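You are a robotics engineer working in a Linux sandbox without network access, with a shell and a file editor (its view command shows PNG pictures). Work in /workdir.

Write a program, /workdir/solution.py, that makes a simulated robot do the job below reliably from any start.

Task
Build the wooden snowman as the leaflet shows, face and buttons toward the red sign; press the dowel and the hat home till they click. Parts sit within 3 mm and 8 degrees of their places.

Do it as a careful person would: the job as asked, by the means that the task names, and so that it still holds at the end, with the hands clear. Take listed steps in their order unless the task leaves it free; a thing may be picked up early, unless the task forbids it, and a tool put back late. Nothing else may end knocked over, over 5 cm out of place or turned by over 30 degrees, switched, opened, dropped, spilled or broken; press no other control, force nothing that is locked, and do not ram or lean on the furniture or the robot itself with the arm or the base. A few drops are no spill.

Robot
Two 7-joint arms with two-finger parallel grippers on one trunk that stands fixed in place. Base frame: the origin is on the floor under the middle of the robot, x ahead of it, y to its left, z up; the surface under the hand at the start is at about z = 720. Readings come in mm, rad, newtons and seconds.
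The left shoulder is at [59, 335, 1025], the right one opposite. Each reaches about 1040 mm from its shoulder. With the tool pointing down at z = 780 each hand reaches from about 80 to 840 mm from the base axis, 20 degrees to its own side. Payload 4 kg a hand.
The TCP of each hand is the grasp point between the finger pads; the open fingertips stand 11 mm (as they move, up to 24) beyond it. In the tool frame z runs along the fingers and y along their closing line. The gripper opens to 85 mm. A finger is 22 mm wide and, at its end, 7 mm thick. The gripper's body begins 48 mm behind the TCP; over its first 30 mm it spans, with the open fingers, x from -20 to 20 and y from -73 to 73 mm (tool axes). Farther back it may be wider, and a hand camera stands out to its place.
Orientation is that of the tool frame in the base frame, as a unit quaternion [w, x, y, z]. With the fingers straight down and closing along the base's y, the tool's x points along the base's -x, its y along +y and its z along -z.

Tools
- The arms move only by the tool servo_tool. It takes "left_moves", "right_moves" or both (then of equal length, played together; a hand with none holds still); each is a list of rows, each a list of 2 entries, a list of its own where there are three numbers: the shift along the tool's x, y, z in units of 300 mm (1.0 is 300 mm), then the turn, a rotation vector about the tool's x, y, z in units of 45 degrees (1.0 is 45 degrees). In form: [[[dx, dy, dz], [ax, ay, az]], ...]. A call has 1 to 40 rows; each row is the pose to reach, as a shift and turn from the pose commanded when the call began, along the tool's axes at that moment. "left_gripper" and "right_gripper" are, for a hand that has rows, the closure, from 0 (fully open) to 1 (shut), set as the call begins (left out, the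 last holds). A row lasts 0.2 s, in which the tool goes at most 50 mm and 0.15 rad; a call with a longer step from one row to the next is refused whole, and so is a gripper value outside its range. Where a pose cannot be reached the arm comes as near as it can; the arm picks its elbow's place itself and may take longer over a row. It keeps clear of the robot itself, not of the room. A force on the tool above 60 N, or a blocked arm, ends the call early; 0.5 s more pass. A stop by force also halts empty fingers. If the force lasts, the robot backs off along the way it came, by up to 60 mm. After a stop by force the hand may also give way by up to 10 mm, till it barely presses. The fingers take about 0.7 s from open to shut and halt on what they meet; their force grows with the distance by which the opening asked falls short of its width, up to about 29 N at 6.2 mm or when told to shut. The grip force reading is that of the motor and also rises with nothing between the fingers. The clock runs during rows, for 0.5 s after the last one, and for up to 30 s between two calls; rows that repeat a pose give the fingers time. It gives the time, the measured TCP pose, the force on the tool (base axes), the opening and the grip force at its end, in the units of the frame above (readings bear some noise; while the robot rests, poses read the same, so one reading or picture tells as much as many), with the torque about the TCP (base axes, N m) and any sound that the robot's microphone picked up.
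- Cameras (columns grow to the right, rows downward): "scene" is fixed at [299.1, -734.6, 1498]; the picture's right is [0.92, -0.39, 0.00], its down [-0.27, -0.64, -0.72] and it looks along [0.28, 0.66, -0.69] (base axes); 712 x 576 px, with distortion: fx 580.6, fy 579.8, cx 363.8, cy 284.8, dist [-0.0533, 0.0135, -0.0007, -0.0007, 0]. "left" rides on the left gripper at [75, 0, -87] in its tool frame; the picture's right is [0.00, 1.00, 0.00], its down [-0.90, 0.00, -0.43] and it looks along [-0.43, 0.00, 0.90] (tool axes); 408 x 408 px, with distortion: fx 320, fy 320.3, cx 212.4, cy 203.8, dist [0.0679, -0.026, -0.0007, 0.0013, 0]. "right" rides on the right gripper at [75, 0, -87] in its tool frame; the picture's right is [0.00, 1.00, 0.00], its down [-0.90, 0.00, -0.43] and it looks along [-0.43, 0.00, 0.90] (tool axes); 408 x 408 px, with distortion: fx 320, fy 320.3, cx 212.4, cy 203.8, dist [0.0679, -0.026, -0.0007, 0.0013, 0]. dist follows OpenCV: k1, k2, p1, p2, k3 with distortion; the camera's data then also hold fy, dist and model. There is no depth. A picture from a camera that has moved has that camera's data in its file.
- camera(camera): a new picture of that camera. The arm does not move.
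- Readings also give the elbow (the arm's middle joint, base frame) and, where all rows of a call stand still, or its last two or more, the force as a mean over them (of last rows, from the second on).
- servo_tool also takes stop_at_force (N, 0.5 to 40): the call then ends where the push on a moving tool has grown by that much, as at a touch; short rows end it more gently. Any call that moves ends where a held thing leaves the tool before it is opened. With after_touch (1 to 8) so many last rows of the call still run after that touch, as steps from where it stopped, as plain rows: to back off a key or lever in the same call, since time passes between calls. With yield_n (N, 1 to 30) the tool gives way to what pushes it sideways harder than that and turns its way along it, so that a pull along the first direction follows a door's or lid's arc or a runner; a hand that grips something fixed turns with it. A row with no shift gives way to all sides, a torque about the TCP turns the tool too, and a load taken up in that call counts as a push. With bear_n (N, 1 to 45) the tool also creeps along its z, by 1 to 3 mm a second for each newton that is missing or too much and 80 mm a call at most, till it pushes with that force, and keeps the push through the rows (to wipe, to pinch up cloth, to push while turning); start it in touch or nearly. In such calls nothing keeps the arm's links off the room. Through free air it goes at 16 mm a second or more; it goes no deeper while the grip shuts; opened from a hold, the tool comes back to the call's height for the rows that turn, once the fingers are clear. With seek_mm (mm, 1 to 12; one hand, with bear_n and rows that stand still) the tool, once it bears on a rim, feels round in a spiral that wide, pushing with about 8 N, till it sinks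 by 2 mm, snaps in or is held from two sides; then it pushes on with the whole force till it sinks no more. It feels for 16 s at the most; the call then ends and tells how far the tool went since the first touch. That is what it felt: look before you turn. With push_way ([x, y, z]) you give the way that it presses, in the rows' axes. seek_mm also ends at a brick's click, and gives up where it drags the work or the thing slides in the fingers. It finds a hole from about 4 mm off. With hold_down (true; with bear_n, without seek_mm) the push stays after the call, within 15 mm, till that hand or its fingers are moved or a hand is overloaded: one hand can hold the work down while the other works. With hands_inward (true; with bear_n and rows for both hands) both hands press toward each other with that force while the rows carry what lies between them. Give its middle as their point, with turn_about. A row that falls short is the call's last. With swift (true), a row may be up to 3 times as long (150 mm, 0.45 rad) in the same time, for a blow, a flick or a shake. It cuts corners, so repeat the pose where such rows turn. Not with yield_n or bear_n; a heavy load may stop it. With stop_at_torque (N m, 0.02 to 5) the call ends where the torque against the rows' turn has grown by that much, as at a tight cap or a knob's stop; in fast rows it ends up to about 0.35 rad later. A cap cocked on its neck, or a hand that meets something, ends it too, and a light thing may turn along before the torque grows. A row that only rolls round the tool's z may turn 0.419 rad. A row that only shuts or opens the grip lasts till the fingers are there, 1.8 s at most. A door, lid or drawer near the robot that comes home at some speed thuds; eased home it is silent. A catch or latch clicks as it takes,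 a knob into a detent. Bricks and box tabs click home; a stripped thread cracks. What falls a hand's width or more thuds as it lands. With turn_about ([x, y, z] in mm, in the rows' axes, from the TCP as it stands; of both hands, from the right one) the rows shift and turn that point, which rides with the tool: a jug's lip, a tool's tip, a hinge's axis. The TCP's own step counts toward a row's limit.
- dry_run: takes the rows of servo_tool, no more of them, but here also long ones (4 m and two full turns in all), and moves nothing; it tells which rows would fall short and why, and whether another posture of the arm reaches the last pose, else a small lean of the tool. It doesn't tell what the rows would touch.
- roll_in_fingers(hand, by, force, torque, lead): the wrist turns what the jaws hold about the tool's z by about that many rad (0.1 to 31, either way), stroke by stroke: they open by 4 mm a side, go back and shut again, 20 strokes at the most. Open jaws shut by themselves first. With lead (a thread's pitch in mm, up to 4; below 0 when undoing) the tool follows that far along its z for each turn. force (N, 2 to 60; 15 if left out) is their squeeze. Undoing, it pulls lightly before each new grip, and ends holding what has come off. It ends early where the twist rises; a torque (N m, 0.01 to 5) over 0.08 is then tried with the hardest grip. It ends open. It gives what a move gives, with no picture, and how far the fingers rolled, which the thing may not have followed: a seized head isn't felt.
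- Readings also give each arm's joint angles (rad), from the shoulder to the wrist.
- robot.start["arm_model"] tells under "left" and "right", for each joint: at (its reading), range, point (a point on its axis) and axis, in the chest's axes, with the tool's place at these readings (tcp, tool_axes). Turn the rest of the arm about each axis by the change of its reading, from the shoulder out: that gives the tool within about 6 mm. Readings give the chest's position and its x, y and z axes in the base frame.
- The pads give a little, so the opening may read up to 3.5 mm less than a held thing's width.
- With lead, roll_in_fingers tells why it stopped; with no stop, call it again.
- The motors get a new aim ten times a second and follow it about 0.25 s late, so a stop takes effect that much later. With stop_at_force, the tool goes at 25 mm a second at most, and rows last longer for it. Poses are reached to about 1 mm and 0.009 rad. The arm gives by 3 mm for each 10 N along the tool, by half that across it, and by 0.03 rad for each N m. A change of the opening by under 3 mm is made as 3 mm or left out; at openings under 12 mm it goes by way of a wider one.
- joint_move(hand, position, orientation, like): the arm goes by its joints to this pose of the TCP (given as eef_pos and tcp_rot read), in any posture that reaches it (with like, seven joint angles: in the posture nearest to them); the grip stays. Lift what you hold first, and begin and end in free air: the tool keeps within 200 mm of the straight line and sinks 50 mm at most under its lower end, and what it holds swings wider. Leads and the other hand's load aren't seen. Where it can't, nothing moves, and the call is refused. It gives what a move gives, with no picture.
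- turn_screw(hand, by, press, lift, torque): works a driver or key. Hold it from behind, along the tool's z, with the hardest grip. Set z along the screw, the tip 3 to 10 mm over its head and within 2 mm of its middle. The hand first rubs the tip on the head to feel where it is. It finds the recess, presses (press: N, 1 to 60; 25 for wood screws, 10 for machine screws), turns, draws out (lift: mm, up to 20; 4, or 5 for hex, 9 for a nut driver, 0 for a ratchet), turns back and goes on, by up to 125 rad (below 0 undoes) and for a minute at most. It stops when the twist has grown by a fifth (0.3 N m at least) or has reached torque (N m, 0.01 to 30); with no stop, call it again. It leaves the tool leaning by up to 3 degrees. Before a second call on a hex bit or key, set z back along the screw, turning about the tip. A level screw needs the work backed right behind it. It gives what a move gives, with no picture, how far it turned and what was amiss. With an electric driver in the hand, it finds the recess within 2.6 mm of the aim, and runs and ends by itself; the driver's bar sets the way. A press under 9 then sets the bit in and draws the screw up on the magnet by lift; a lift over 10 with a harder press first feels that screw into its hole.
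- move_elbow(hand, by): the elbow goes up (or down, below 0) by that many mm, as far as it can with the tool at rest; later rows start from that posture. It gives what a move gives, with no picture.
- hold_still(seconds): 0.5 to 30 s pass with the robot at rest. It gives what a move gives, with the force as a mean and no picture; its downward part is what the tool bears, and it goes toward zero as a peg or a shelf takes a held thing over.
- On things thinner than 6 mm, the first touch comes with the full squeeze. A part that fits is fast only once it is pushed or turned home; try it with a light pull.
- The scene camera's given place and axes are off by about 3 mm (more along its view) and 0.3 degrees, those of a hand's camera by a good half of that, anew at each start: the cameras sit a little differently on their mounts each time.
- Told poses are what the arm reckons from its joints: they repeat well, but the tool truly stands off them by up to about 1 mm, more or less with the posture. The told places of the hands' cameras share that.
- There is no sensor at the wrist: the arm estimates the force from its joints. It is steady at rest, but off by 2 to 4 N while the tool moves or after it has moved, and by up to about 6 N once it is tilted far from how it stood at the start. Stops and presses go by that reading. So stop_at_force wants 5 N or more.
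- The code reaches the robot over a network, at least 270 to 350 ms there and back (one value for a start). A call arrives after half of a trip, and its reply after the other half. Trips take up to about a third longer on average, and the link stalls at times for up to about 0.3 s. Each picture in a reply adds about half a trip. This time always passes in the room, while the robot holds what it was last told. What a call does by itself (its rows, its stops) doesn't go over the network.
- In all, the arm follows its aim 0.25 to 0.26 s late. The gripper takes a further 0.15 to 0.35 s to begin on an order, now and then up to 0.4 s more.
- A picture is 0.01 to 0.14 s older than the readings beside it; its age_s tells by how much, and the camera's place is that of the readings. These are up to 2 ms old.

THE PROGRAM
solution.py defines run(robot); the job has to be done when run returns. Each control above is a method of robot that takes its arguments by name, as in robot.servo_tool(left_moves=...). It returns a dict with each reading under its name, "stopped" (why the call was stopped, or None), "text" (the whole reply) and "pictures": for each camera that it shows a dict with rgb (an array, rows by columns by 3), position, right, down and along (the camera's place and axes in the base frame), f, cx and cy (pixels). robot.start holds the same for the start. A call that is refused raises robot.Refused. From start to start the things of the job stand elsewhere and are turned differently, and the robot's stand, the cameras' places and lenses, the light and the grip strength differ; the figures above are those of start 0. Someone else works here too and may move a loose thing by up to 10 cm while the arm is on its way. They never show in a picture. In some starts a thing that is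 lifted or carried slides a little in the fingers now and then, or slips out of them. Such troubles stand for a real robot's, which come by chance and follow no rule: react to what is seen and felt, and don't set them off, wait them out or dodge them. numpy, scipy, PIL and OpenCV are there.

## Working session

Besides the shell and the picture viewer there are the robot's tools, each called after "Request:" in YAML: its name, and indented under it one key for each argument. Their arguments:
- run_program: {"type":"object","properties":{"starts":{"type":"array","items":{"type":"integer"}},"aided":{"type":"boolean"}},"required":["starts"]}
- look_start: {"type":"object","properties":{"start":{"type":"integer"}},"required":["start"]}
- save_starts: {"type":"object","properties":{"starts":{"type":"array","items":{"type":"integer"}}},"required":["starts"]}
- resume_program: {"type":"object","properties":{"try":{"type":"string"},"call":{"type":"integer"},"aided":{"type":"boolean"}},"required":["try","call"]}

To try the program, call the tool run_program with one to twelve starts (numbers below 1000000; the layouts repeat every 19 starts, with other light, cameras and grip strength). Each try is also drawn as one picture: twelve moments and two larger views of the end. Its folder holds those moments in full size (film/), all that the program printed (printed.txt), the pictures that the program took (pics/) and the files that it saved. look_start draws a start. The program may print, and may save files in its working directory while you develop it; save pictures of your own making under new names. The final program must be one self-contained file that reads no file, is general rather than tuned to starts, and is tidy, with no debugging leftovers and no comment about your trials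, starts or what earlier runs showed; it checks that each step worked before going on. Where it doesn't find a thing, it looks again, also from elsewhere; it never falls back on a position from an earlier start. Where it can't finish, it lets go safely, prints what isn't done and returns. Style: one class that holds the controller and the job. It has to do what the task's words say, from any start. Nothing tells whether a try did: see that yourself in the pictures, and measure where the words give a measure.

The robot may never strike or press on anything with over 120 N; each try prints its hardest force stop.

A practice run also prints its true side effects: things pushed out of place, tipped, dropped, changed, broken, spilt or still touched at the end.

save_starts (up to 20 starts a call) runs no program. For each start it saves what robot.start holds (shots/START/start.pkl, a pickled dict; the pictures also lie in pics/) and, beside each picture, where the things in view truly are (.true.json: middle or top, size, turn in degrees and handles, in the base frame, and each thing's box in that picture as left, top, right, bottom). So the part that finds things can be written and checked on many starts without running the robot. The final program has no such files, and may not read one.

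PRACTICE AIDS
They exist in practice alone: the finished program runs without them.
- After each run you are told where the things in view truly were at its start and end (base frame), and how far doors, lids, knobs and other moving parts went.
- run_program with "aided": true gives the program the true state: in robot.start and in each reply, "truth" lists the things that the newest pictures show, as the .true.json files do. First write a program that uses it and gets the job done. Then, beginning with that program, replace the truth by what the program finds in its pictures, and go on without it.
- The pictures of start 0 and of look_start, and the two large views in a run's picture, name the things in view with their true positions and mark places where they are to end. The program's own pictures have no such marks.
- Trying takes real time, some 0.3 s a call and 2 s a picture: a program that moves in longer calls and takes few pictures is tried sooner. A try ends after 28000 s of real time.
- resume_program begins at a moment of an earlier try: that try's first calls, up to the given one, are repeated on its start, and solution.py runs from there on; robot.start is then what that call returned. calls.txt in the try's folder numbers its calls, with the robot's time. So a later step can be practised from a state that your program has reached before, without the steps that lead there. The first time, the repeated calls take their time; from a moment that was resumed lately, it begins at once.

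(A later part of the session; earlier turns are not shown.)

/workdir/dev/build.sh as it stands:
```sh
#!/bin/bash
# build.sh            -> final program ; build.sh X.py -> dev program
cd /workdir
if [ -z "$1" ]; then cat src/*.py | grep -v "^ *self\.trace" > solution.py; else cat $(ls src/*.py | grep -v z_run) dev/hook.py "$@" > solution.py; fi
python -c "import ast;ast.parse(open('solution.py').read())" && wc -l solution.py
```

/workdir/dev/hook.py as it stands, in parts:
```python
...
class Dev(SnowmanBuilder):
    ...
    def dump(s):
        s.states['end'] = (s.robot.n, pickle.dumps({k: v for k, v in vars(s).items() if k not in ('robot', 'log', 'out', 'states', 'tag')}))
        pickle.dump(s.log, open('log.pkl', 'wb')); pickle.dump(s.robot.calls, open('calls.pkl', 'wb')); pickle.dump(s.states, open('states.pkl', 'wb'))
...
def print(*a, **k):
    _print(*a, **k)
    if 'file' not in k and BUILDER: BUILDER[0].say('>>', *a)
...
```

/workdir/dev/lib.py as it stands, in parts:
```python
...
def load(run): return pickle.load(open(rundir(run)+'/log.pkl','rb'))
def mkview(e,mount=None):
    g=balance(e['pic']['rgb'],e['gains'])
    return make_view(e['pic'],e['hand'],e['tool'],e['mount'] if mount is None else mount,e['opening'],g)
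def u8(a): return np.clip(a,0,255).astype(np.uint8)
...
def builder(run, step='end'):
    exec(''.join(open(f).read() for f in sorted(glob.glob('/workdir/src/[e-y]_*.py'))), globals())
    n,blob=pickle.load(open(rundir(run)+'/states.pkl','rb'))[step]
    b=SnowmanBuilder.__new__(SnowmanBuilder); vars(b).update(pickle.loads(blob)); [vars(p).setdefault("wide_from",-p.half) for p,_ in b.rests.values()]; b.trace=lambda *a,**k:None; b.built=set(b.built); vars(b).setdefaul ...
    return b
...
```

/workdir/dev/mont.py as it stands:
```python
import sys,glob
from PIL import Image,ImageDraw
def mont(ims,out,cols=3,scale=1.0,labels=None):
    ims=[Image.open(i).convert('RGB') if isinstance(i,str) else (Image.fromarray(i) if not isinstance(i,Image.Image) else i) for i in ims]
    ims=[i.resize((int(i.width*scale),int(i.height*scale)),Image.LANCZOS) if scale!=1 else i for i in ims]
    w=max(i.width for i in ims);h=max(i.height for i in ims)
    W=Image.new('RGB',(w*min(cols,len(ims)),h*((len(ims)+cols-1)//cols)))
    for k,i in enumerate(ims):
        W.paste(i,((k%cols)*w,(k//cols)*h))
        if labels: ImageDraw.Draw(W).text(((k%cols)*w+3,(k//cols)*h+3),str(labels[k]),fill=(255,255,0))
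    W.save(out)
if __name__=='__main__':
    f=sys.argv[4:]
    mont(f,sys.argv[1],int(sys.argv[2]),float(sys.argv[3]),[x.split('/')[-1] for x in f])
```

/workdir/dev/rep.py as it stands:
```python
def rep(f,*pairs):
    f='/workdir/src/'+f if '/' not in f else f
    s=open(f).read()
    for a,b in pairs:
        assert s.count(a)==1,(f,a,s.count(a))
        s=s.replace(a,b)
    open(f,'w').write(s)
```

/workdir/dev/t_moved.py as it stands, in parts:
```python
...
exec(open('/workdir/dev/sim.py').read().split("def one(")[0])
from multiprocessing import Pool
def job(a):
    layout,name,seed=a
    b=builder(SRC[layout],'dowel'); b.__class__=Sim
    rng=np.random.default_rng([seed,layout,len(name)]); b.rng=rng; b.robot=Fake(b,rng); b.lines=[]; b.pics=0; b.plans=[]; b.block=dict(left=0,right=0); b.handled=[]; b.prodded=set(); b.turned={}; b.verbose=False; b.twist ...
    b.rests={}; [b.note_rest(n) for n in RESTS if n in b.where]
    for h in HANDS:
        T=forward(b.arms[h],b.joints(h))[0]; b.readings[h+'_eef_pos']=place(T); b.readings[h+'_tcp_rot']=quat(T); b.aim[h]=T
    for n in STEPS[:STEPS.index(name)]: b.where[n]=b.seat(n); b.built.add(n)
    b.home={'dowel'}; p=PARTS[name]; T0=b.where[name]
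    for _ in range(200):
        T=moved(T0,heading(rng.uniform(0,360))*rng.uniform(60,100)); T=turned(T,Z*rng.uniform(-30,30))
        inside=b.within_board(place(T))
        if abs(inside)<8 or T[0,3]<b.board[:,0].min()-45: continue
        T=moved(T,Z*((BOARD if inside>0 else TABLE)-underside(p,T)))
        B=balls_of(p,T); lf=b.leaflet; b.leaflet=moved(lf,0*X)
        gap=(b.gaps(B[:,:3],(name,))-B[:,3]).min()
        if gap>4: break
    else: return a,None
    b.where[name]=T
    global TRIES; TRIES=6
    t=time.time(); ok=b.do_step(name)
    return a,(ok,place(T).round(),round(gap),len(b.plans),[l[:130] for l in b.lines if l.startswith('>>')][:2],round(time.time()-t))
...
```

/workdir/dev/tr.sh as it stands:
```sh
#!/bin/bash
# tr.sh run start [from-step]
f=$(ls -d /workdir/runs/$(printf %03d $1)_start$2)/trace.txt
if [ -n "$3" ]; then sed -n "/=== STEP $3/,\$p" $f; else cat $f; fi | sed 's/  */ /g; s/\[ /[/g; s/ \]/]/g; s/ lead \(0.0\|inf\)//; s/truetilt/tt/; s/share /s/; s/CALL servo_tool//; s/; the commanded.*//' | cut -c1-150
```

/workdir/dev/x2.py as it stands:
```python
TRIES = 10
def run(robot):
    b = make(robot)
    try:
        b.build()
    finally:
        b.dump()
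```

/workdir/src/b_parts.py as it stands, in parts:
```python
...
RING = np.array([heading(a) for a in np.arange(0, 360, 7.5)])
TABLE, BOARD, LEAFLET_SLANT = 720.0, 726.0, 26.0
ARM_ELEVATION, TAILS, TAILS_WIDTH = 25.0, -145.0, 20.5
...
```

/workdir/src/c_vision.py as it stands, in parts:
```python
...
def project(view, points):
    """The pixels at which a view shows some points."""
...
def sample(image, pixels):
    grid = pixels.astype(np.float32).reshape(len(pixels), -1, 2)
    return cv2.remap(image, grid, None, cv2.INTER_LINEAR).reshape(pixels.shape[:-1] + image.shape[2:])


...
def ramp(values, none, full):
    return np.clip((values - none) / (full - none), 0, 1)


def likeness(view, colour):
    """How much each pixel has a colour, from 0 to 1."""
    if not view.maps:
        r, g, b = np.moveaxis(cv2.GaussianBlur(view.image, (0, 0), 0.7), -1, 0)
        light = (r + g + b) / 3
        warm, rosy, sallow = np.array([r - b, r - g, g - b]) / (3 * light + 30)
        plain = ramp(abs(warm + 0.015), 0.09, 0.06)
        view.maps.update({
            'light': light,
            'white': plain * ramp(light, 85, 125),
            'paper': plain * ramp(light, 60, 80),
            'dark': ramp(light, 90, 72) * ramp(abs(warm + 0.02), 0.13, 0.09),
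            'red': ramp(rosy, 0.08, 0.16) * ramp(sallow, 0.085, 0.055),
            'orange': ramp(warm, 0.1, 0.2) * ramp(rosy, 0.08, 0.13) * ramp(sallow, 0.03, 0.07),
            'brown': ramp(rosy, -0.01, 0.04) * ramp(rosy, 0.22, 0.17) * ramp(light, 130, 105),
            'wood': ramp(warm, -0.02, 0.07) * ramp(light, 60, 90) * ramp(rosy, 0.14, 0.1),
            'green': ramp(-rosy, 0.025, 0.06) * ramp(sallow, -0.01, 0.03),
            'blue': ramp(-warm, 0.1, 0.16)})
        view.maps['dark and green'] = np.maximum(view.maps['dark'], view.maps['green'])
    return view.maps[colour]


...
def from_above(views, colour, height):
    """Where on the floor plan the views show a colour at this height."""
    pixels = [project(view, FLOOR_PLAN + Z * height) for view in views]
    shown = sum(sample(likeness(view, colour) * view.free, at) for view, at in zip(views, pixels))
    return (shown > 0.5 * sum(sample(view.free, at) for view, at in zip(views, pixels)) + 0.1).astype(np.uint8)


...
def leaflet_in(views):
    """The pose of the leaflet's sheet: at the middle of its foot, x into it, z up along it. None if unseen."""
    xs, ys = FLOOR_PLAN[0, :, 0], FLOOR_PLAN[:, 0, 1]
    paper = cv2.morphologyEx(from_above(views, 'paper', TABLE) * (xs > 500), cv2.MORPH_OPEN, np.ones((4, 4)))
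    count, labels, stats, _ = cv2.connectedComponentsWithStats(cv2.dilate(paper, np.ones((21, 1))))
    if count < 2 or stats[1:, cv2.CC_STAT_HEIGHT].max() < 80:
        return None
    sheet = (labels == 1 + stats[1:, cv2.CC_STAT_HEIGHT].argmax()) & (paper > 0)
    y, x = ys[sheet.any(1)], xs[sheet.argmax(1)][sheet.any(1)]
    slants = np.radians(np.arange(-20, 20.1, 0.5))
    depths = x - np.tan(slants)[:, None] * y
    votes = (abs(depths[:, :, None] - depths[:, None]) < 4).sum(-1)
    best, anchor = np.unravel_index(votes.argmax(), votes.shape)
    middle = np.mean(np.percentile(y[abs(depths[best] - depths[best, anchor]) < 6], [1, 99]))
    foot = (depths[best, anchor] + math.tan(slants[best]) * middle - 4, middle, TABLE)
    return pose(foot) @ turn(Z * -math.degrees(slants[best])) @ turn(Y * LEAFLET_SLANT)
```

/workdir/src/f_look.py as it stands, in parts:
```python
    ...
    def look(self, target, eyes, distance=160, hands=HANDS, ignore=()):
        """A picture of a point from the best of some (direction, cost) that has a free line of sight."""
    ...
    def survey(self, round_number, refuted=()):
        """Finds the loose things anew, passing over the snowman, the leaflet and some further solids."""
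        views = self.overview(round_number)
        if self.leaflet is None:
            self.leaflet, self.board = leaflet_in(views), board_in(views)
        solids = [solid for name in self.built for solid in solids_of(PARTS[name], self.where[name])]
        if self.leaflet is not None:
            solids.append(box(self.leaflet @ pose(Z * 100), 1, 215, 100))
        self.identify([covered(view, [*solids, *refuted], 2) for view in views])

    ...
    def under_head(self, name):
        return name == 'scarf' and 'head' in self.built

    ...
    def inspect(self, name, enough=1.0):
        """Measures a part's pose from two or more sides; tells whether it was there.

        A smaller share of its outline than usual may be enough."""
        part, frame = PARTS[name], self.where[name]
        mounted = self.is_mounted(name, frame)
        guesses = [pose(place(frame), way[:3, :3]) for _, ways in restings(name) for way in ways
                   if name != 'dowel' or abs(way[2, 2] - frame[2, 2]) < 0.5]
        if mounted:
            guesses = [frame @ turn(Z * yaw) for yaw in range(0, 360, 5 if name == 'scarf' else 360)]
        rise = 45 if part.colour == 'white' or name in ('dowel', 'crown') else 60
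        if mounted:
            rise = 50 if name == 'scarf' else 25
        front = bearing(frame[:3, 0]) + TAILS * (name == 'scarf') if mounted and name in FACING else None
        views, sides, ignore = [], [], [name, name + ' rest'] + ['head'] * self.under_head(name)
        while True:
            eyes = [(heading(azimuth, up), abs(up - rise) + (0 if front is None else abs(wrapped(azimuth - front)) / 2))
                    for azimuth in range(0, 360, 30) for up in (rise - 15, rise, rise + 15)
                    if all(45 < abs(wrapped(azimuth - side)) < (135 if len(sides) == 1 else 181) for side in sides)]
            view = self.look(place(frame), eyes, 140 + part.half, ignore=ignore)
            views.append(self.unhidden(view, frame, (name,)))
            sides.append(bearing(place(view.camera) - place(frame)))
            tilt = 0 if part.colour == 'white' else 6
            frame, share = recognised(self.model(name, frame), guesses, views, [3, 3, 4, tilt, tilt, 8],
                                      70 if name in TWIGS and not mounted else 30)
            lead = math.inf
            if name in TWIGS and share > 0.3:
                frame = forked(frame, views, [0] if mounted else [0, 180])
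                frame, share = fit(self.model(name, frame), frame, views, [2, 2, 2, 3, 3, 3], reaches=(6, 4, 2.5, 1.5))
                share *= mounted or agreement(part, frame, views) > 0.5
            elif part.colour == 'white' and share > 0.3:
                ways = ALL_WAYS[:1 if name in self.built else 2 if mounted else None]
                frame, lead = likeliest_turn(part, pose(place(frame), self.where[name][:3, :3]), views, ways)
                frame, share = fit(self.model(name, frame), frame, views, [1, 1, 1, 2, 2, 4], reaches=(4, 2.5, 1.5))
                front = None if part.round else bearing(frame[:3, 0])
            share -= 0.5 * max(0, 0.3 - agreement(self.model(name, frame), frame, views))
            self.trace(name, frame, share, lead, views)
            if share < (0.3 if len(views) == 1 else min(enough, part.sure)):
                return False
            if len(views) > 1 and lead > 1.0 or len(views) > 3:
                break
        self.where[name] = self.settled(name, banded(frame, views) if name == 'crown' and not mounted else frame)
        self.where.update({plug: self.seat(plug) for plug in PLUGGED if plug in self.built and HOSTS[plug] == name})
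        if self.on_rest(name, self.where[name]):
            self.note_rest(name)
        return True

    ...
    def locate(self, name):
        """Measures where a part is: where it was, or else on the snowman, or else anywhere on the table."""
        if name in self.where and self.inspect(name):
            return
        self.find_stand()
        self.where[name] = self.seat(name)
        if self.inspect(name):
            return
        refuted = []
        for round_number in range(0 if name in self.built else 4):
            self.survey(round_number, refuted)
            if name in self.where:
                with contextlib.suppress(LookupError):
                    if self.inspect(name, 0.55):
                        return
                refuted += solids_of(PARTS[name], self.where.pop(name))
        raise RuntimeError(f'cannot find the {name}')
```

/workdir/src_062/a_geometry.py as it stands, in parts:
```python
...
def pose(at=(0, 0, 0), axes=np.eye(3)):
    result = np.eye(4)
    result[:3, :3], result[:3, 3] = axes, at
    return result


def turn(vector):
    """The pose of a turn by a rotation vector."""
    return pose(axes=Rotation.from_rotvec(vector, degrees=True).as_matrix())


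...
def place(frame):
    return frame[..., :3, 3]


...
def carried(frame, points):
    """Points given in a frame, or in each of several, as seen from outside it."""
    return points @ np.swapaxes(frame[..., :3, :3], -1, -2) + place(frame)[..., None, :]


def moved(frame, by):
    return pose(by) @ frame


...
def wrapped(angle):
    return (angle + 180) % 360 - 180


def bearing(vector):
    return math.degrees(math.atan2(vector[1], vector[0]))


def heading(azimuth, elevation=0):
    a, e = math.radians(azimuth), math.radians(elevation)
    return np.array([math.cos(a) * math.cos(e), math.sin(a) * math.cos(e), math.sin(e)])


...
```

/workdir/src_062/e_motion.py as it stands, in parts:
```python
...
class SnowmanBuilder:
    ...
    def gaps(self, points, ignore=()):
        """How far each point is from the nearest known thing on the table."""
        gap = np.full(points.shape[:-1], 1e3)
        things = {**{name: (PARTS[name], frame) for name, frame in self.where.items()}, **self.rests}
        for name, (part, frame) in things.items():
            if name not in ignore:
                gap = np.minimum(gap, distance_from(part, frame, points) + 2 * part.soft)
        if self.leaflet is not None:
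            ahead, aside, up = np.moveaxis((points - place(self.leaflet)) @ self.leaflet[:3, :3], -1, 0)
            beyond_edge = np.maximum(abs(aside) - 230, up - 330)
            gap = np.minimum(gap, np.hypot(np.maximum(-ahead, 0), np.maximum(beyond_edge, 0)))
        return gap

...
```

```bash
cd /workdir && dev/tr.sh 64 239 large | head -24; dev/tr.sh 64 232 scarf | head -40 | cut -c1-140; python - <<'E'
exec(open('/workdir/dev/lib.py').read())
L=load('64:239'); print([(e['n'],e['tag'][:4],e['hand'][0]) for e in L if 100<e['n']<190])
ims=[e for e in L if 105<e['n']<190 and (e['tag']!='overview' or e['hand']=='left')]
mont([e['pic']['rgb'] for e in ims[:15]],'/workdir/v/a.png',5,0.75,labels=[e['n'] for e in ims])
E
```

```text
[103 205s] === STEP large ball
[105 209s] inspect large ball l 1 [781.3 268.4 751.2] az 0.9 tilt 0.0 s-0.00 err [-62.7 35.4 8.2] yaw -32.1 tt 0
[110 221s] inspect large ball r 1 [593.8 -67. 768.4] az -0.6 tilt 0.4 s0.18 lead 9.1 err [-250.2 -300. 25.4] yaw -33.6 tt 0
[120 246s] inspect large ball l 1 [844.3 232.9 743.] az 0.3 tilt 0.6 s0.99 lead 1.9 err [0.3 -0.1 -0.] yaw -32.7 tt 0
[136 290s] inspect large ball r 1 [758.6 -221. 750.1] az 1.6 tilt 0.0 s0.27 err [-85.4 -454. 7.1] yaw -31.4 tt 0
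[154 328s] >> large ball: cannot find the large ball
[160 345s] inspect large ball r 1 [594. -66. 764.9] az 0.9 tilt 0.1 s0.29 lead 9.1 err [-250. -299. 21.9] yaw -32.1 tt 0
[171 372s] inspect large ball r 1 [757.3 -219.6 749.2] az 6.6 tilt 84.1 s0.38 lead 0.2 err [-86.7 -452.6 6.2] yaw -26.4 tt 0
[173 376s] inspect large ball r 2 [758. -222.1 752.4] az 0.8 tilt 0.0 s0.26 err [-86. -455.1 9.4] yaw -32.2 tt 0
[185 409s] inspect large ball l 1 [843.7 232.9 743.1] az -0.2 tilt 0.8 s0.91 lead 1.9 err [-0.3 -0.1 0.1] yaw -33.2 tt 0
[205 459s] inspect large ball r 1 [834. -221.5 748.8] az 0.2 tilt 0.0 s0.28 err [-10. -454.5 5.8] yaw -32.8 tt 0
[205 459s] >> large ball: cannot find the large ball
[212 477s] inspect large ball r 1 [600.3 -64.7 768.8] az 0.0 tilt 0.5 s0.26 lead 9.1 err [-243.7 -297.7 25.8] yaw -33.0 tt 0
[223 503s] inspect large ball l 1 [843.8 233.3 743.3] az 0.3 tilt 0.9 s0.96 lead 1.9 err [-0.2 0.3 0.3] yaw -32.7 tt 0
[239 547s] inspect large ball r 1 [772.1 -212.6 746.8] az -2.7 tilt 0.0 s0.12 err [-71.9 -445.6 3.8] yaw -35.7 tt 0
[257 585s] >> large ball: cannot find the large ball
[263 602s] inspect large ball r 1 [599.8 -67.5 770.1] az 0.6 tilt 0.1 s0.23 lead 9.1 err [-244.2 -300.5 27.1] yaw -32.4 tt 0
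[274 630s] inspect large ball l 1 [844. 233. 743.3] az 0.6 tilt 0.7 s0.98 lead 1.9 err [-0. 0. 0.3] yaw -32.4 tt 0
[290 674s] inspect large ball r 1 [775.7 -219.8 745.9] az 0.7 tilt 0.0 s0.20 err [-68.3 -452.8 2.9] yaw -32.3 tt 0
[308 712s] >> large ball: cannot find the large ball
[314 729s] inspect large ball r 1 [593.5 -66.4 764.9] az 0.1 tilt 0.1 s0.25 lead 9.1 err [-250.5 -299.4 21.9] yaw -32.9 tt 0
[325 756s] inspect large ball l 1 [844.5 232.2 743.] az 0.1 tilt 0.7 s0.99 lead 1.9 err [0.5 -0.8 -0.] yaw -32.9 tt 0
[341 801s] inspect large ball r 1 [795.8 -221.8 749.] az 1.5 tilt 0.0 s0.23 err [-48.2 -454.8 6.] yaw -31.5 tt 0
[361 848s] inspect large ball r 1 [842.5 -215.8 747.1] az -2.9 tilt 0.0 s0.01 err [-1.5 -448.8 4.1] yaw -35.9 tt 0
[173 334s] === STEP scarf
[176 338s] inspect scarf l 1 [516.7 290. 729.5] az -104.2 tilt 0.5 s0.98 err [0.7 -6. -0.5] yaw 0.8 tt 0
[178 341s] inspect scarf l 2 [517.7 290.5 730.6] az -104.0 tilt 2.2 s0.79 err [1.7 -5.5 0.6] yaw 1.0 tt 0
[180 344s] inspect left twig l 1 [564.9 246.5 742.6] az 75.5 tilt 90.4 s0.94 err [-0.1 -0.5 0.6] yaw 0.0 tt 0
[182 348s] inspect left twig l 2 [564.9 246.8 742.2] az -161.9 tilt 89.9 s0.93 err [-0.1 -0.2 0.2] yaw 0.1 tt 0
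[182 348s] PLAN scarf left cost 47 pick az 26 tilt 0 camaz -39 put az 86 tilt 0 camaz 21 [600. 40. 730.] yaw -44 grip [0. -0. 19.6]
[186 384s] take scarf l 1 [516.7 290.7 730.] az -104.2 tilt 0.0 s0.96 err [0.7 -5.3 -0.] yaw 0.8 tt 0
[191 391s]  stopped in row 2 (left hand): the held thing left the tool
[196 400s] see_load scarf l 1 [598.9 39.4 755.1] az -43.6 tilt 1.7 s0.92 err [4.9 -1.6 0.1] yaw 0.4 tt 0
[208 418s] inspect scarf l 1 [600.2 40.2 728.9] az -44.7 tilt 1.2 s0.99 err [4.2 -1.8 -1.1] yaw 0.3 tt 0
[210 421s] inspect scarf l 2 [600.8 40.5 729.9] az -45.4 tilt 0.6 s0.93 err [4.8 -1.5 -0.1] yaw -0.4 tt 0
[210 421s] PLAN scarf right cost 28 pick az 22 tilt 0 camaz -160 put az 65 tilt 0 camaz 65 [644. -114. 834.] yaw 180 grip [0. -0. 19.6]
[214 433s] take scarf r 1 [601.1 41. 730.] az -45.3 tilt 0.0 s0.91 err [5.1 -1. -0.] yaw -0.3 tt 0
[221 442s]  stopped in row 13 (right hand): the held thing left the tool
[223 450s] see_load scarf r 1 [667.9 -137.8 922.9] az -179.2 tilt 1.8 s0.22 err [56.9 -174.8 192.9] yaw -69.2 tt 180
[223 450s] >> scarf: cannot see how the scarf sits in the fingers
[225 455s] see_load scarf r 1 [599.3 40.5 753.9] az -167.7 tilt 0.2 s0.24 err [-11.7 3.5 23.9] yaw -57.7 tt 180
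[237 473s] inspect scarf l 1 [615.1 40.4 729.8] az -0.1 tilt 1.4 s0.93 err [3.1 3.4 -0.2] yaw 109.9 tt 180
[240 482s] inspect scarf l 2 [615.3 40.5 730.1] az -0.5 tilt 0.6 s0.84 err [3.3 3.5 0.1] yaw 109.5 tt 180
[240 482s] PLAN scarf right cost 28 pick az 1 tilt 0 camaz 4 put az -175 tilt 0 camaz -175 [644. -115. 834.] yaw -180 grip [0. 0. 19.6]
[244 494s] take scarf r 1 [615.8 41.3 730.] az -0.5 tilt 0.0 s0.99 err [3.8 4.3 -0.] yaw 109.5 tt 180
[253 512s] see_load scarf r 1 [667.4 -126.7 901.7] az -179.3 tilt 1.9 s0.88 err [-3.6 -3.7 -0.3] yaw 109.7 tt 180
[253 512s] see_host stand r 1 [643.9 -114.8 736.] az -179.6 tilt 0.0 s1.00 err [-1.1 0.2 -0.] yaw 0.4 tt 0
[253 512s] see_host dowel r 1 [643.8 -115.2 810.] az 0.4 tilt 0.3 s1.00 err [-1.2 -0.2 0.] yaw -29.6 tt 0
[263 523s] see_load scarf r 1 [644. -114.7 885.5] az 179.9 tilt 0.8 s0.86 err [-4. -2.7 -0.5] yaw 109.9 tt 178
[263 523s] pushed scarf short -0.5 clicks 1
[264 523s]  stopped in row 4 (right hand): the held thing left the tool
[267 530s] pushed scarf short -58.5 clicks 1
[275 546s] inspect scarf r 1 [643.7 -115.1 832.5] az 179.9 tilt 2.7 s0.89 err [-4.3 -4.1 -1.5] yaw 109.9 tt 180
[277 550s] inspect scarf r 2 [643.8 -114.7 833.6] az -179.6 tilt 1.0 s0.86 err [-4.2 -3.7 -0.4] yaw 110.4 tt 180
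[277 550s] === DONE scarf
[277 550s] === STEP buttoned ball
[281 563s] inspect buttoned ball r 1 [644.1 -114.3 811.2] az 178.9 tilt 0.3 s0.92 lead 2.1 err [-0.9 0.7 0.2] yaw -0.1 tt 0
[283 566s] inspect buttoned ball r 2 [644.2 -114.3 811.1] az 179.0 tilt 0.2 s0.95 lead 3.7 err [-0.8 0.7 0.1] yaw 0.0 tt 0
[283 566s] === DONE buttoned ball
[283 566s] === STEP scarf
[285 570s] inspect scarf r 1 [643.9 -115.6 832.5] az -179.9 tilt 2.4 s0.89 err [-4.1 -4.6 -1.5] yaw 110.1 tt 180
[287 574s] inspect scarf r 2 [644.1 -114.6 834.5] az -179.8 tilt 0.4 s0.94 err [-3.9 -3.6 0.5] yaw 110.2 tt 180
[287 574s] === DONE scarf
[287 574s] === STEP head
[(103, 'insp', 'r'), (105, 'insp', 'l'), (108, 'find', 'r'), (110, 'insp', 'r'), (112, 'over', 'l'), (114, 'over', 'r'), (116, 'over', 'r'), (118, 'over', 'l'), (120, 'insp', 'l'), (124, 'over', 'l'), (126, 'over', 'r'), (130, 'over', 'r'), (134, 'over', 'l'), (136, 'insp', 'r'), (140, 'over', 'l'), (142, 'over', 'r'), (144, 'over', 'r'), (146, 'over', 'l'), (148, 'over', 'l'), (150, 'over', 'r'), (152, 'over', 'r'), (154, 'over', 'l'), (156, 'find', 'r'), (158, 'find', 'r'), (160, 'insp', 'r'), (162, 'over', 'l'), (165, 'over', 'r'), (167, 'over', 'r'), (169, 'over', 'l'), (171, 'insp', 'r'), (173, 'insp', 'r'), (175, 'over', 'l'), (179, 'over', 'r'), (181, 'over', 'r'), (183, 'over', 'l'), (185, 'insp', 'l'), (189, 'over', 'l')]
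```

```bash
cd /workdir && python - <<'E'
exec(open('/workdir/dev/rep.py').read())
rep('f_look.py',('''        views, sides, ignore = [], [], [name, name + ' rest'] + ['head'] * self.under_head(name)
        while True:
''','''        views, sides, ignore = [], [], [name, name + ' rest'] + ['head'] * self.under_head(name)
        share, enough = 0, min(enough, part.sure)
        while len(views) < 4:
'''),('''            view = self.look(place(frame), eyes, 140 + part.half, ignore=ignore)
''','''            try:
                view = self.look(place(frame), eyes, 140 + part.half, ignore=ignore)
            except LookupError:
                break
'''),('''            if share < (0.3 if len(views) == 1 else min(enough, part.sure)):
                return False
            if len(views) > 1 and lead > 1.0 or len(views) > 3:
                break
''','''            if share < 0.3 or len(views) > 1 and (share < enough or lead > 1.0):
                break
        if share < enough:
            return False
'''),('''        """Measures a part's pose from two or more sides; tells whether it was there.
''','''        """Measures a part's pose, from two or more sides where a hand gets there; tells whether it was there.
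'''),('''            if name in self.where:
                with contextlib.suppress(LookupError):
                    if self.inspect(name, 0.55):
                        return
''','''            if name in self.where:
                if self.inspect(name, 0.55):
                    return
'''))
E
export OMP_NUM_THREADS=1; time timeout 560 python dev/t_moved.py 40 "large ball" "[5,11]"
```

```text
80 80
real	2m22.002s
user	4m36.109s
sys	0m1.632s
```

```bash
cd /workdir && python - <<'E'
exec(open('/workdir/dev/lib.py').read())
for r in ('64:239','64:232','63:245'):
    b=builder(r,'dowel'); print(place(b.leaflet), bearing(b.leaflet[:3,1]))
    for e in load(r):
        t=[t for t in e['truth'] if 'leaflet' in t['name']]
        if t: print(t[0]); break
L=load('64:239'); ims=[]
b=builder('64:239','dowel')
for e in L:
    if e['n'] in (105,120,124,134,112,118):
        v=mkview(e); im=u8(v.image).copy()
        for w,c in ((230,(255,0,0)),(210,(0,255,0))):
            P=project(v,np.concatenate([carried(b.leaflet,np.linspace((0,s*w,0),(0,s*w,300),30)) for s in (1,-1)]))
            for p in P: cv2.circle(im,tuple(int(x) for x in p),1,c,-1)
        ims.append(im)
mont(ims,'/workdir/v/a.png',3)
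E
```

```text
[759.91  30.5  720.  ] 88.00000000000001
{'name': 'snowman leaflet', 'centre': [850.0, -26.0, 853.0], 'size': [420.0, 193.0, 265.0], 'yaw': -91.0, 'tilt': 0, 'foot_top_z': [720.0, 985.0]}
[816.23 -43.   720.  ] 88.00000000000001
{'name': 'snowman leaflet', 'centre': [905.0, -52.0, 853.0], 'size': [420.0, 193.0, 265.0], 'yaw': -92.0, 'tilt': 0, 'foot_top_z': [720.0, 985.0]}
[764.4 -68.5 720. ] 92.0
{'name': 'snowman leaflet', 'centre': [858.0, -70.0, 853.0], 'size': [420.0, 193.0, 265.0], 'yaw': -88.0, 'tilt': 0, 'foot_top_z': [720.0, 985.0]}
```

View /workdir/v/a.png

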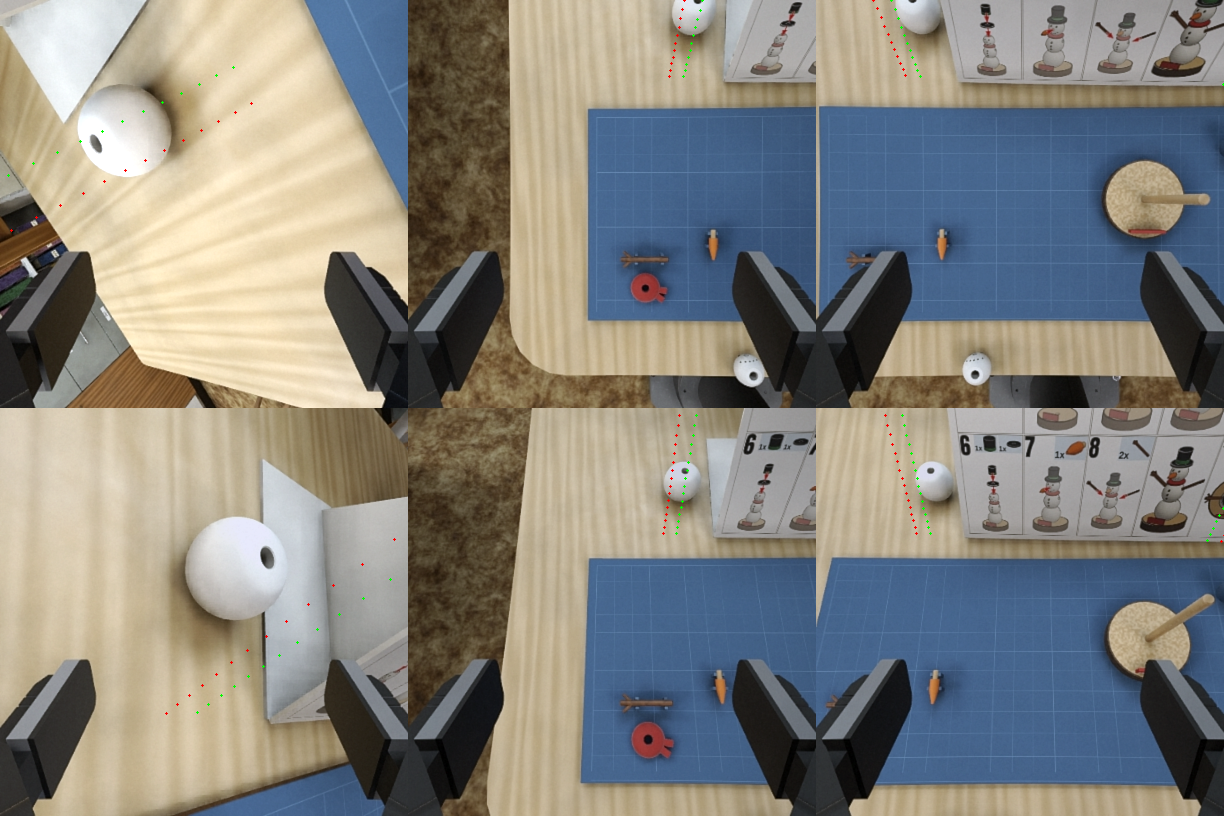

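```bash
cd /workdir && python - <<'E'
exec(open('/workdir/dev/rep.py').read())
rep('c_vision.py',('''    middle = np.mean(np.percentile(y[abs(depths[best] - depths[best, anchor]) < 6], [1, 99]))
''','''    on_foot = (abs(y[abs(depths[best] - depths[best, anchor]) < 6] - ys[:, None]) < LEAFLET_HALF).sum(-1)
    middle = ys[on_foot >= on_foot.max() - 1].mean()
'''))
rep('b_parts.py',("TABLE, BOARD, LEAFLET_SLANT = 720.0, 726.0, 26.0","TABLE, BOARD = 720.0, 726.0\nLEAFLET_HALF, LEAFLET_SLANT = 210.0, 26.0"))
E
cat > dev/t_leaf.py <<'E'
exec(open('/workdir/dev/lib.py').read())
import os
if not os.path.exists('/tmp/leaf.pkl'):
    D=[]
    for d in sorted(glob.glob('/workdir/runs/0[3-9]*_start*')):
        if not os.path.exists(d+'/states.pkl') or int(d.split('/')[-1][:3])<39: continue
        L=load(d)
        if not L or L[0]['built'] or L[0]['tag']!='overview': continue
        t=[t for e in L for t in (e['truth'] or []) if 'leaflet' in t['name']]
        if t: D.append((d.split('/')[-1],[e for e in L[:4] if e['tag']=='overview'],t[0],place(builder(d).leaflet)))
    pickle.dump(D,open('/tmp/leaf.pkl','wb'))
R=[]
for name,E,t,old in pickle.load(open('/tmp/leaf.pkl','rb')):
    F=leaflet_in([mkview(e) for e in E]); foot=np.array(t['centre'])-heading(t['yaw']+90)*96.5
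    r=[*(place(F)-foot)[:2],wrapped(bearing(F[:3,1])-t['yaw']-180),(old-foot)[1]]; R.append(r)
    if abs(r[1])>7 or abs(r[0])>8 or abs(r[3])>12: print(name,np.round(r,1))
R=np.array(R); print(len(R),'mean',R.mean(0),'std',R.std(0),'max',abs(R).max(0))
E
python dev/t_leaf.py
```

```text
041_start30 [ 6.2  3.8 -0.5 56.3]
041_start35 [8.3 2.3 0.5 2.3]
042_start22 [8.3 3.  0.5 3. ]
042_start35 [8.3 2.3 0.5 2.3]
042_start37 [  6.8 105.1   0.  105.1]
046_start42 [10.4  2.6  0.   2.6]
046_start49 [ 6.   5.3 -0.5 57.8]
047_start52 [ 8.8  0.7 -0.5  0.7]
047_start68 [ 6.2  6.8  0.  59.3]
052_start203 [ 9.   2.9 -0.5  2.9]
053_start203 [ 9.   2.9 -0.5  2.9]
054_start203 [8.4 1.4 0.  1.4]
055_start212 [8.3 3.  0.5 3. ]
055_start220 [ 5.7  5.3 -0.5 56.3]
061_start227 [  1.8 106.6   0.5 106.6]
064_start239 [ 4.7  5.3 -1.  54.8]
96 mean [5.38 5.58 0.2  8.28] std [ 1.72 14.73  0.47 18.62] max [ 10.38 106.55   1.5  106.55]
```

```bash
cd /workdir && cat > /tmp/t4.py <<'E'
exec(open('/workdir/dev/lib.py').read())
ims=[]
for name,E,t,old in pickle.load(open('/tmp/leaf.pkl','rb')):
    if name in('061_start227','042_start37'):
        print(name,t,old); V=[mkview(e) for e in E]
        ims+=[u8(v.image) for v in V]
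        m=from_above(V,'paper',TABLE)*255; ims.append(cv2.resize(np.dstack([m.T[::-1,::-1]]*3),(408,204)))
mont(ims,'/workdir/v/a.png',5,0.75)
E
python /tmp/t4.py
```

```text
042_start37 {'name': 'snowman leaflet', 'centre': [912.0, -167.0, 853.0], 'size': [420.0, 193.0, 265.0], 'yaw': -87.0, 'tilt': 0, 'foot_top_z': [720.0, 985.0]} [822.44 -67.   720.  ]
061_start227 {'name': 'snowman leaflet', 'centre': [912.0, -167.0, 853.0], 'size': [420.0, 193.0, 265.0], 'yaw': -87.0, 'tilt': 0, 'foot_top_z': [720.0, 985.0]} [817.48 -65.5  720.  ]
```

View /workdir/v/a.png

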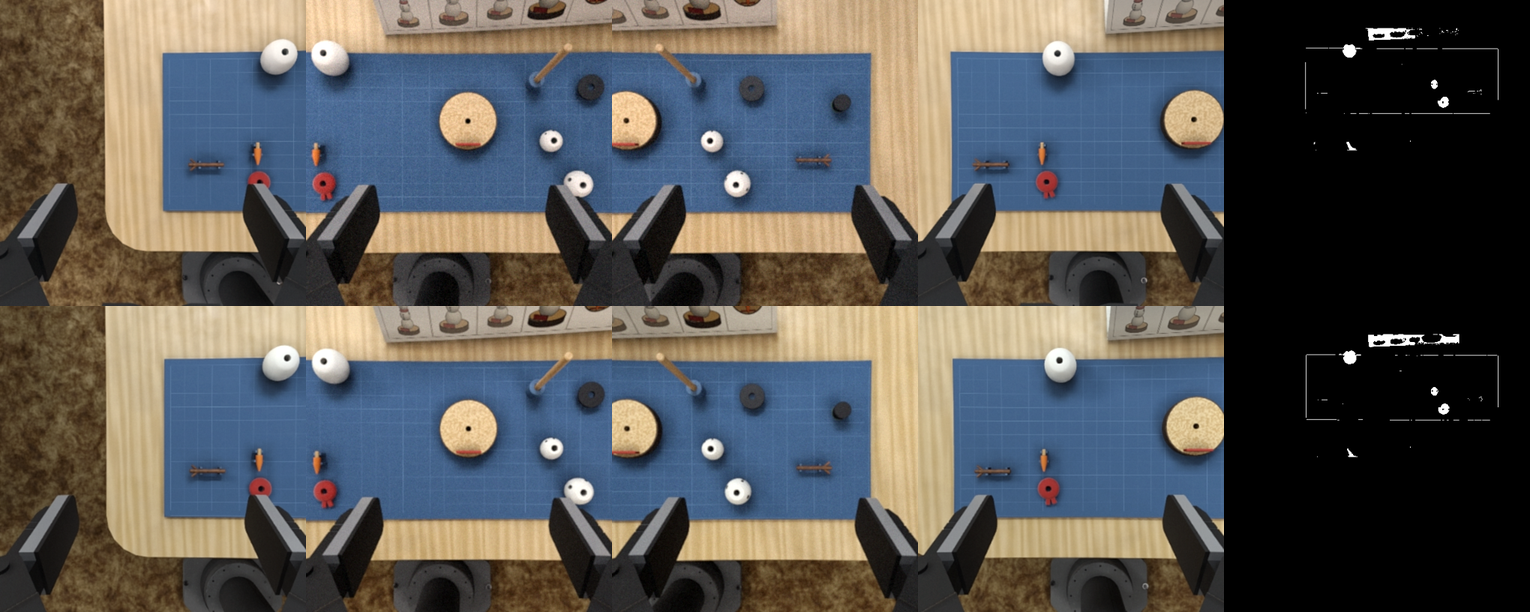

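```bash
cd /workdir && cat > /tmp/t4.py <<'E'
exec(open('/workdir/dev/lib.py').read())
R=[]
for name,E,t,old in pickle.load(open('/tmp/leaf.pkl','rb')):
    w=heading(t['yaw']+90); s=heading(t['yaw']); foot=np.array(t['centre'])-w*96.5; foot[2]=TABLE
    for e in E[1:]:
        v=mkview(e); r,g,b=np.moveaxis(cv2.GaussianBlur(v.image,(0,0),0.7),-1,0); l=(r+g+b)/3; F=np.dstack([(r-b)/(3*l+30),(g-b)/(3*l+30),l]).astype(np.float32)
        row=[]
        for off in (w*12+Z*8,-w*15):
            P=project(v,foot+off+np.outer(np.linspace(-190,190,60),s)); ok=sample(v.free,P)>0.99
            if ok.sum()>8: row+=list(np.median(sample(F,P)[ok],0))
        if len(row)==6: R.append(row)
R=np.array(R); np.set_printoptions(precision=3); print(len(R)); print(np.percentile(R,[0,1,5,50,95,99,100],axis=0)); print(np.percentile(R[:,3]-R[:,0],[0,1,50]))
E
python /tmp/t4.py
```

```text
284
[[ -0.001  -0.002 122.923   0.099   0.065 106.172]
 [  0.001   0.002 137.541   0.103   0.067 111.759]
 [  0.01    0.007 142.446   0.117   0.077 116.033]
 [  0.033   0.019 162.94    0.144   0.087 129.676]
 [  0.049   0.027 185.202   0.161   0.094 142.346]
 [  0.056   0.03  192.014   0.168   0.095 150.589]
 [  0.063   0.034 197.01    0.172   0.098 151.496]]
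[0.085 0.09  0.11 ]
```

```bash
cd /workdir && python - <<'E'
exec(open('/workdir/dev/rep.py').read())
rep('c_vision.py',('''        plain = ramp(abs(warm + 0.015), 0.09, 0.06)
''',''),("""'white': plain * ramp(light, 85, 125),
            'paper': plain * ramp(light, 60, 80),""","""'white': ramp(abs(warm + 0.015), 0.09, 0.06) * ramp(light, 85, 125),
            'paper': ramp(abs(warm), 0.095, 0.065) * ramp(light, 60, 80),"""))
E
sed -i 's/or abs(r\[3\])>12//; s/abs(r\[0\])>8/abs(r[0])>10/' dev/t_leaf.py; python dev/t_leaf.py
```

```text
039_start22 [ 5.5 10.5  0.5 -0. ]
041_start32 [  1.8 -28.6  -1.5   5.9]
042_start22 [5.5 9.  0.5 3. ]
046_start45 [4.  7.7 0.  6.2]
052_start205 [ 1.8  7.6 -0.5  4.6]
055_start213 [ 5.6  7.1 -1.   1.1]
055_start219 [ 2.5 12.7 -0.5  6.7]
055_start223 [ -0.3 -17.3   0.    2.2]
96 mean [4.45 3.23 0.17 8.28] std [ 1.67  4.59  0.48 18.62] max [  7.5   28.55   1.5  106.55]
```

```bash
cd /workdir && cat > /tmp/t4.py <<'E'
exec(open('/workdir/dev/lib.py').read())
ims=[]
for name,E,t,old in pickle.load(open('/tmp/leaf.pkl','rb')):
    if name in('041_start32','055_start223','055_start219','039_start22'):
        V=[mkview(e) for e in E]
        m=from_above(V,'paper',TABLE)*255; ims.append(cv2.resize(np.dstack([m.T[::-1,::-1]]*3)[:120],None,fx=1.6,fy=1.6,interpolation=cv2.INTER_NEAREST))
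mont(ims,'/workdir/v/a.png',2,1)
E
python /tmp/t4.py
```

```text
(no output)
```

View /workdir/v/a.png

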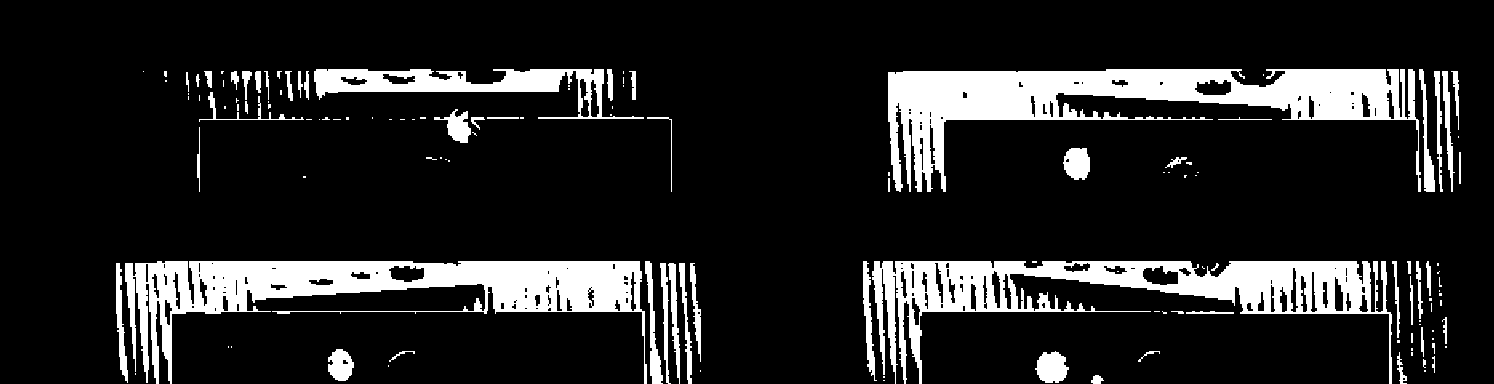

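```bash
cd /workdir && cat > /tmp/t4.py <<'E'
exec(open('/workdir/dev/lib.py').read())
A=[];B=[];D=[]
for name,E,t,old in pickle.load(open('/tmp/leaf.pkl','rb')):
    w=heading(t['yaw']+90); s=heading(t['yaw']); foot=np.array(t['centre'])-w*96.5; foot[2]=TABLE
    for e in E:
        v=mkview(e); r,g,b=np.moveaxis(cv2.GaussianBlur(v.image,(0,0),0.7),-1,0); l=(r+g+b)/3; F=np.dstack([(r-b)/(3*l+30),(g-b)/(3*l+30),l]).astype(np.float32)
        got=[]
        for L,off,run in ((A,w*12+Z*8,np.linspace(-190,190,60)),(B,w*15,np.r_[-330:-250,250:330])):
            P=project(v,foot+off+np.outer(run,s)); ok=sample(v.free,P)>0.99
            if ok.sum()>8: L.append(np.median(sample(F,P)[ok],0)); got.append(L[-1])
        if len(got)==2: D.append(got[1]-got[0])
np.set_printoptions(precision=3)
for R in (A,B,D): print(len(R)); print(np.percentile(R,[0,1,5,50,95,99,100],axis=0).T)
E
python /tmp/t4.py
```

```text
327
[[ -0.001   0.002   0.01    0.034   0.049   0.057   0.063]
 [ -0.002   0.001   0.008   0.019   0.027   0.031   0.034]
 [ 72.389  89.623 132.239 160.716 184.986 191.192 197.01 ]]
384
[[  0.021   0.032   0.069   0.096   0.115   0.125   0.135]
 [  0.011   0.02    0.045   0.06    0.071   0.076   0.082]
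 [149.578 154.283 167.348 185.562 201.141 206.08  209.714]]
327
[[ -0.012   0.001   0.039   0.064   0.081   0.087   0.096]
 [ -0.007   0.004   0.028   0.042   0.053   0.058   0.065]
 [-17.217 -15.819  -4.138  22.442  55.64   95.521 110.119]]
```

```bash
cd /workdir && for p in "0.046, 0.03" "0.043, 0.029" "0.04, 0.028"; do sed -i "s/'paper': .*/'paper': ramp(sallow, $p) * ramp(warm, -0.105, -0.075) * ramp(light, 60, 80),/" src/c_vision.py; echo $p; python dev/t_leaf.py; done
```

```text
0.046, 0.03
96 mean [5.13 3.58 0.2  8.28] std [ 1.61  1.66  0.51 18.62] max [  9.03   6.82   2.   106.55]
0.043, 0.029
046_start42 [10.4  2.6  0.   2.6]
96 mean [5.25 3.51 0.26 8.28] std [ 1.73  1.76  0.46 18.62] max [ 10.38   6.82   1.5  106.55]
0.04, 0.028
061_start227 [  2.4 108.1   1.  106.6]
96 mean [5.35 4.62 0.22 8.28] std [ 1.75 10.76  0.49 18.62] max [  9.23 108.05   1.5  106.55]
```

```bash
cd /workdir && sed -i "s/'paper': .*/'paper': ramp(sallow, 0.046, 0.03) * ramp(warm, -0.105, -0.075) * ramp(light, 60, 80),/" src/c_vision.py && python - <<'E'
exec(open('/workdir/dev/rep.py').read())
rep('c_vision.py',("* middle - 4, middle","* middle - 8, middle"))
rep('e_motion.py',("abs(aside) - 230, up - 330","abs(aside) - LEAFLET_HALF - 8, up - 330"))
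rep('f_look.py',("1, 215, 100","1, LEAFLET_HALF + 5, 100"))
s=open('/workdir/dev/t_moved.py').read()
s=s.replace("    b.home={'dowel'};","    b.leaflet=LEAF[layout]; b.home={'dowel'};").replace("lf=b.leaflet; b.leaflet=moved(lf,0*X)","").replace("def job(a):","""LEAF={int(n.split('start')[1])%19:pose(np.array(t['centre'])*[1,1,0]+Z*TABLE-heading(t['yaw']+90)*96.5)@turn(Z*(t['yaw']+90))@turn(Y*LEAFLET_SLANT) for n,E,t,old in pickle.load(open('/tmp/leaf.pkl','rb'))}
def job(a):""").replace("if gap>4: break","if gap>GAP: break").replace("from multiprocessing","GAP=2\nfrom multiprocessing")
open('/workdir/dev/t_moved.py','w').write(s)
E
export OMP_NUM_THREADS=1; time timeout 560 python dev/t_moved.py 60 "large ball" "[5,11]"
```

```text
120 120
real	3m37.613s
user	7m5.835s
sys	0m2.320s
```

```bash
cd /workdir && dev/build.sh dev/x2.py && export OMP_NUM_THREADS=1 && (timeout 1500 python dev/t_moved.py 4 "buttoned ball,scarf,crown,head" > /tmp/moved.txt 2>&1 &) ; sleep 1
```

```text
2122 solution.py
```

Request:
run_program:
  starts: [239]
  aided: true

```text
start 239: the program ran to its end; ended at 1616 s after 734 calls; force stops 0; side effects: none; picture: runs/065_start239/film.png
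truly, at the start (base frame, mm): large ball middle [782.0, 270.0, 743.0], turned 124.0 degrees; buttoned ball middle [448.0, -374.0, 745.0], turned 144.0 degrees; felt scarf middle [472.0, 290.0, 730.0], turned 123.0 degrees; snowman head middle [368.0, 158.0, 736.0], turned -81.0 degrees; hat brim middle [655.0, -285.0, 737.0], turned -90.0 degrees; carrot nose middle [535.0, 205.0, 742.0], turned 180.0 degrees; twig arm middle [515.0, 297.0, 742.0], turned 90.0 degrees; twig arm middle [525.0, -397.0, 742.0], turned -90.0 degrees; long dowel middle [665.0, -185.0, 804.0], turned 180.0 degrees; hat crown middle [593.0, -370.0, 739.0], turned -24.0 degrees; log stand middle [595.0, -65.0, 743.0], turned -90.0 degrees; snowman project board middle [575.0, -65.0, 738.0], turned -90.0 degrees; snowman leaflet middle [850.0, -26.0, 853.0], turned -91.0 degrees
truly, at the end (base frame, mm): large ball middle [594.0, -66.0, 769.0], turned 155.0 degrees; buttoned ball middle [594.0, -66.0, 811.0], turned -90.0 degrees; felt scarf middle [598.0, -64.0, 834.0], turned -89.0 degrees; snowman head middle [595.0, -66.0, 854.0], turned -89.0 degrees; hat brim middle [595.0, -66.0, 872.0], turned 122.0 degrees; carrot nose middle [568.0, -66.0, 854.0], turned -179.0 degrees; twig arm middle [594.0, -30.0, 828.0], turned 90.0 degrees; twig arm middle [594.0, -103.0, 828.0], turned -90.0 degrees; hat crown middle [594.0, -66.0, 888.0], turned 37.0 degrees
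The snowman is built.
```

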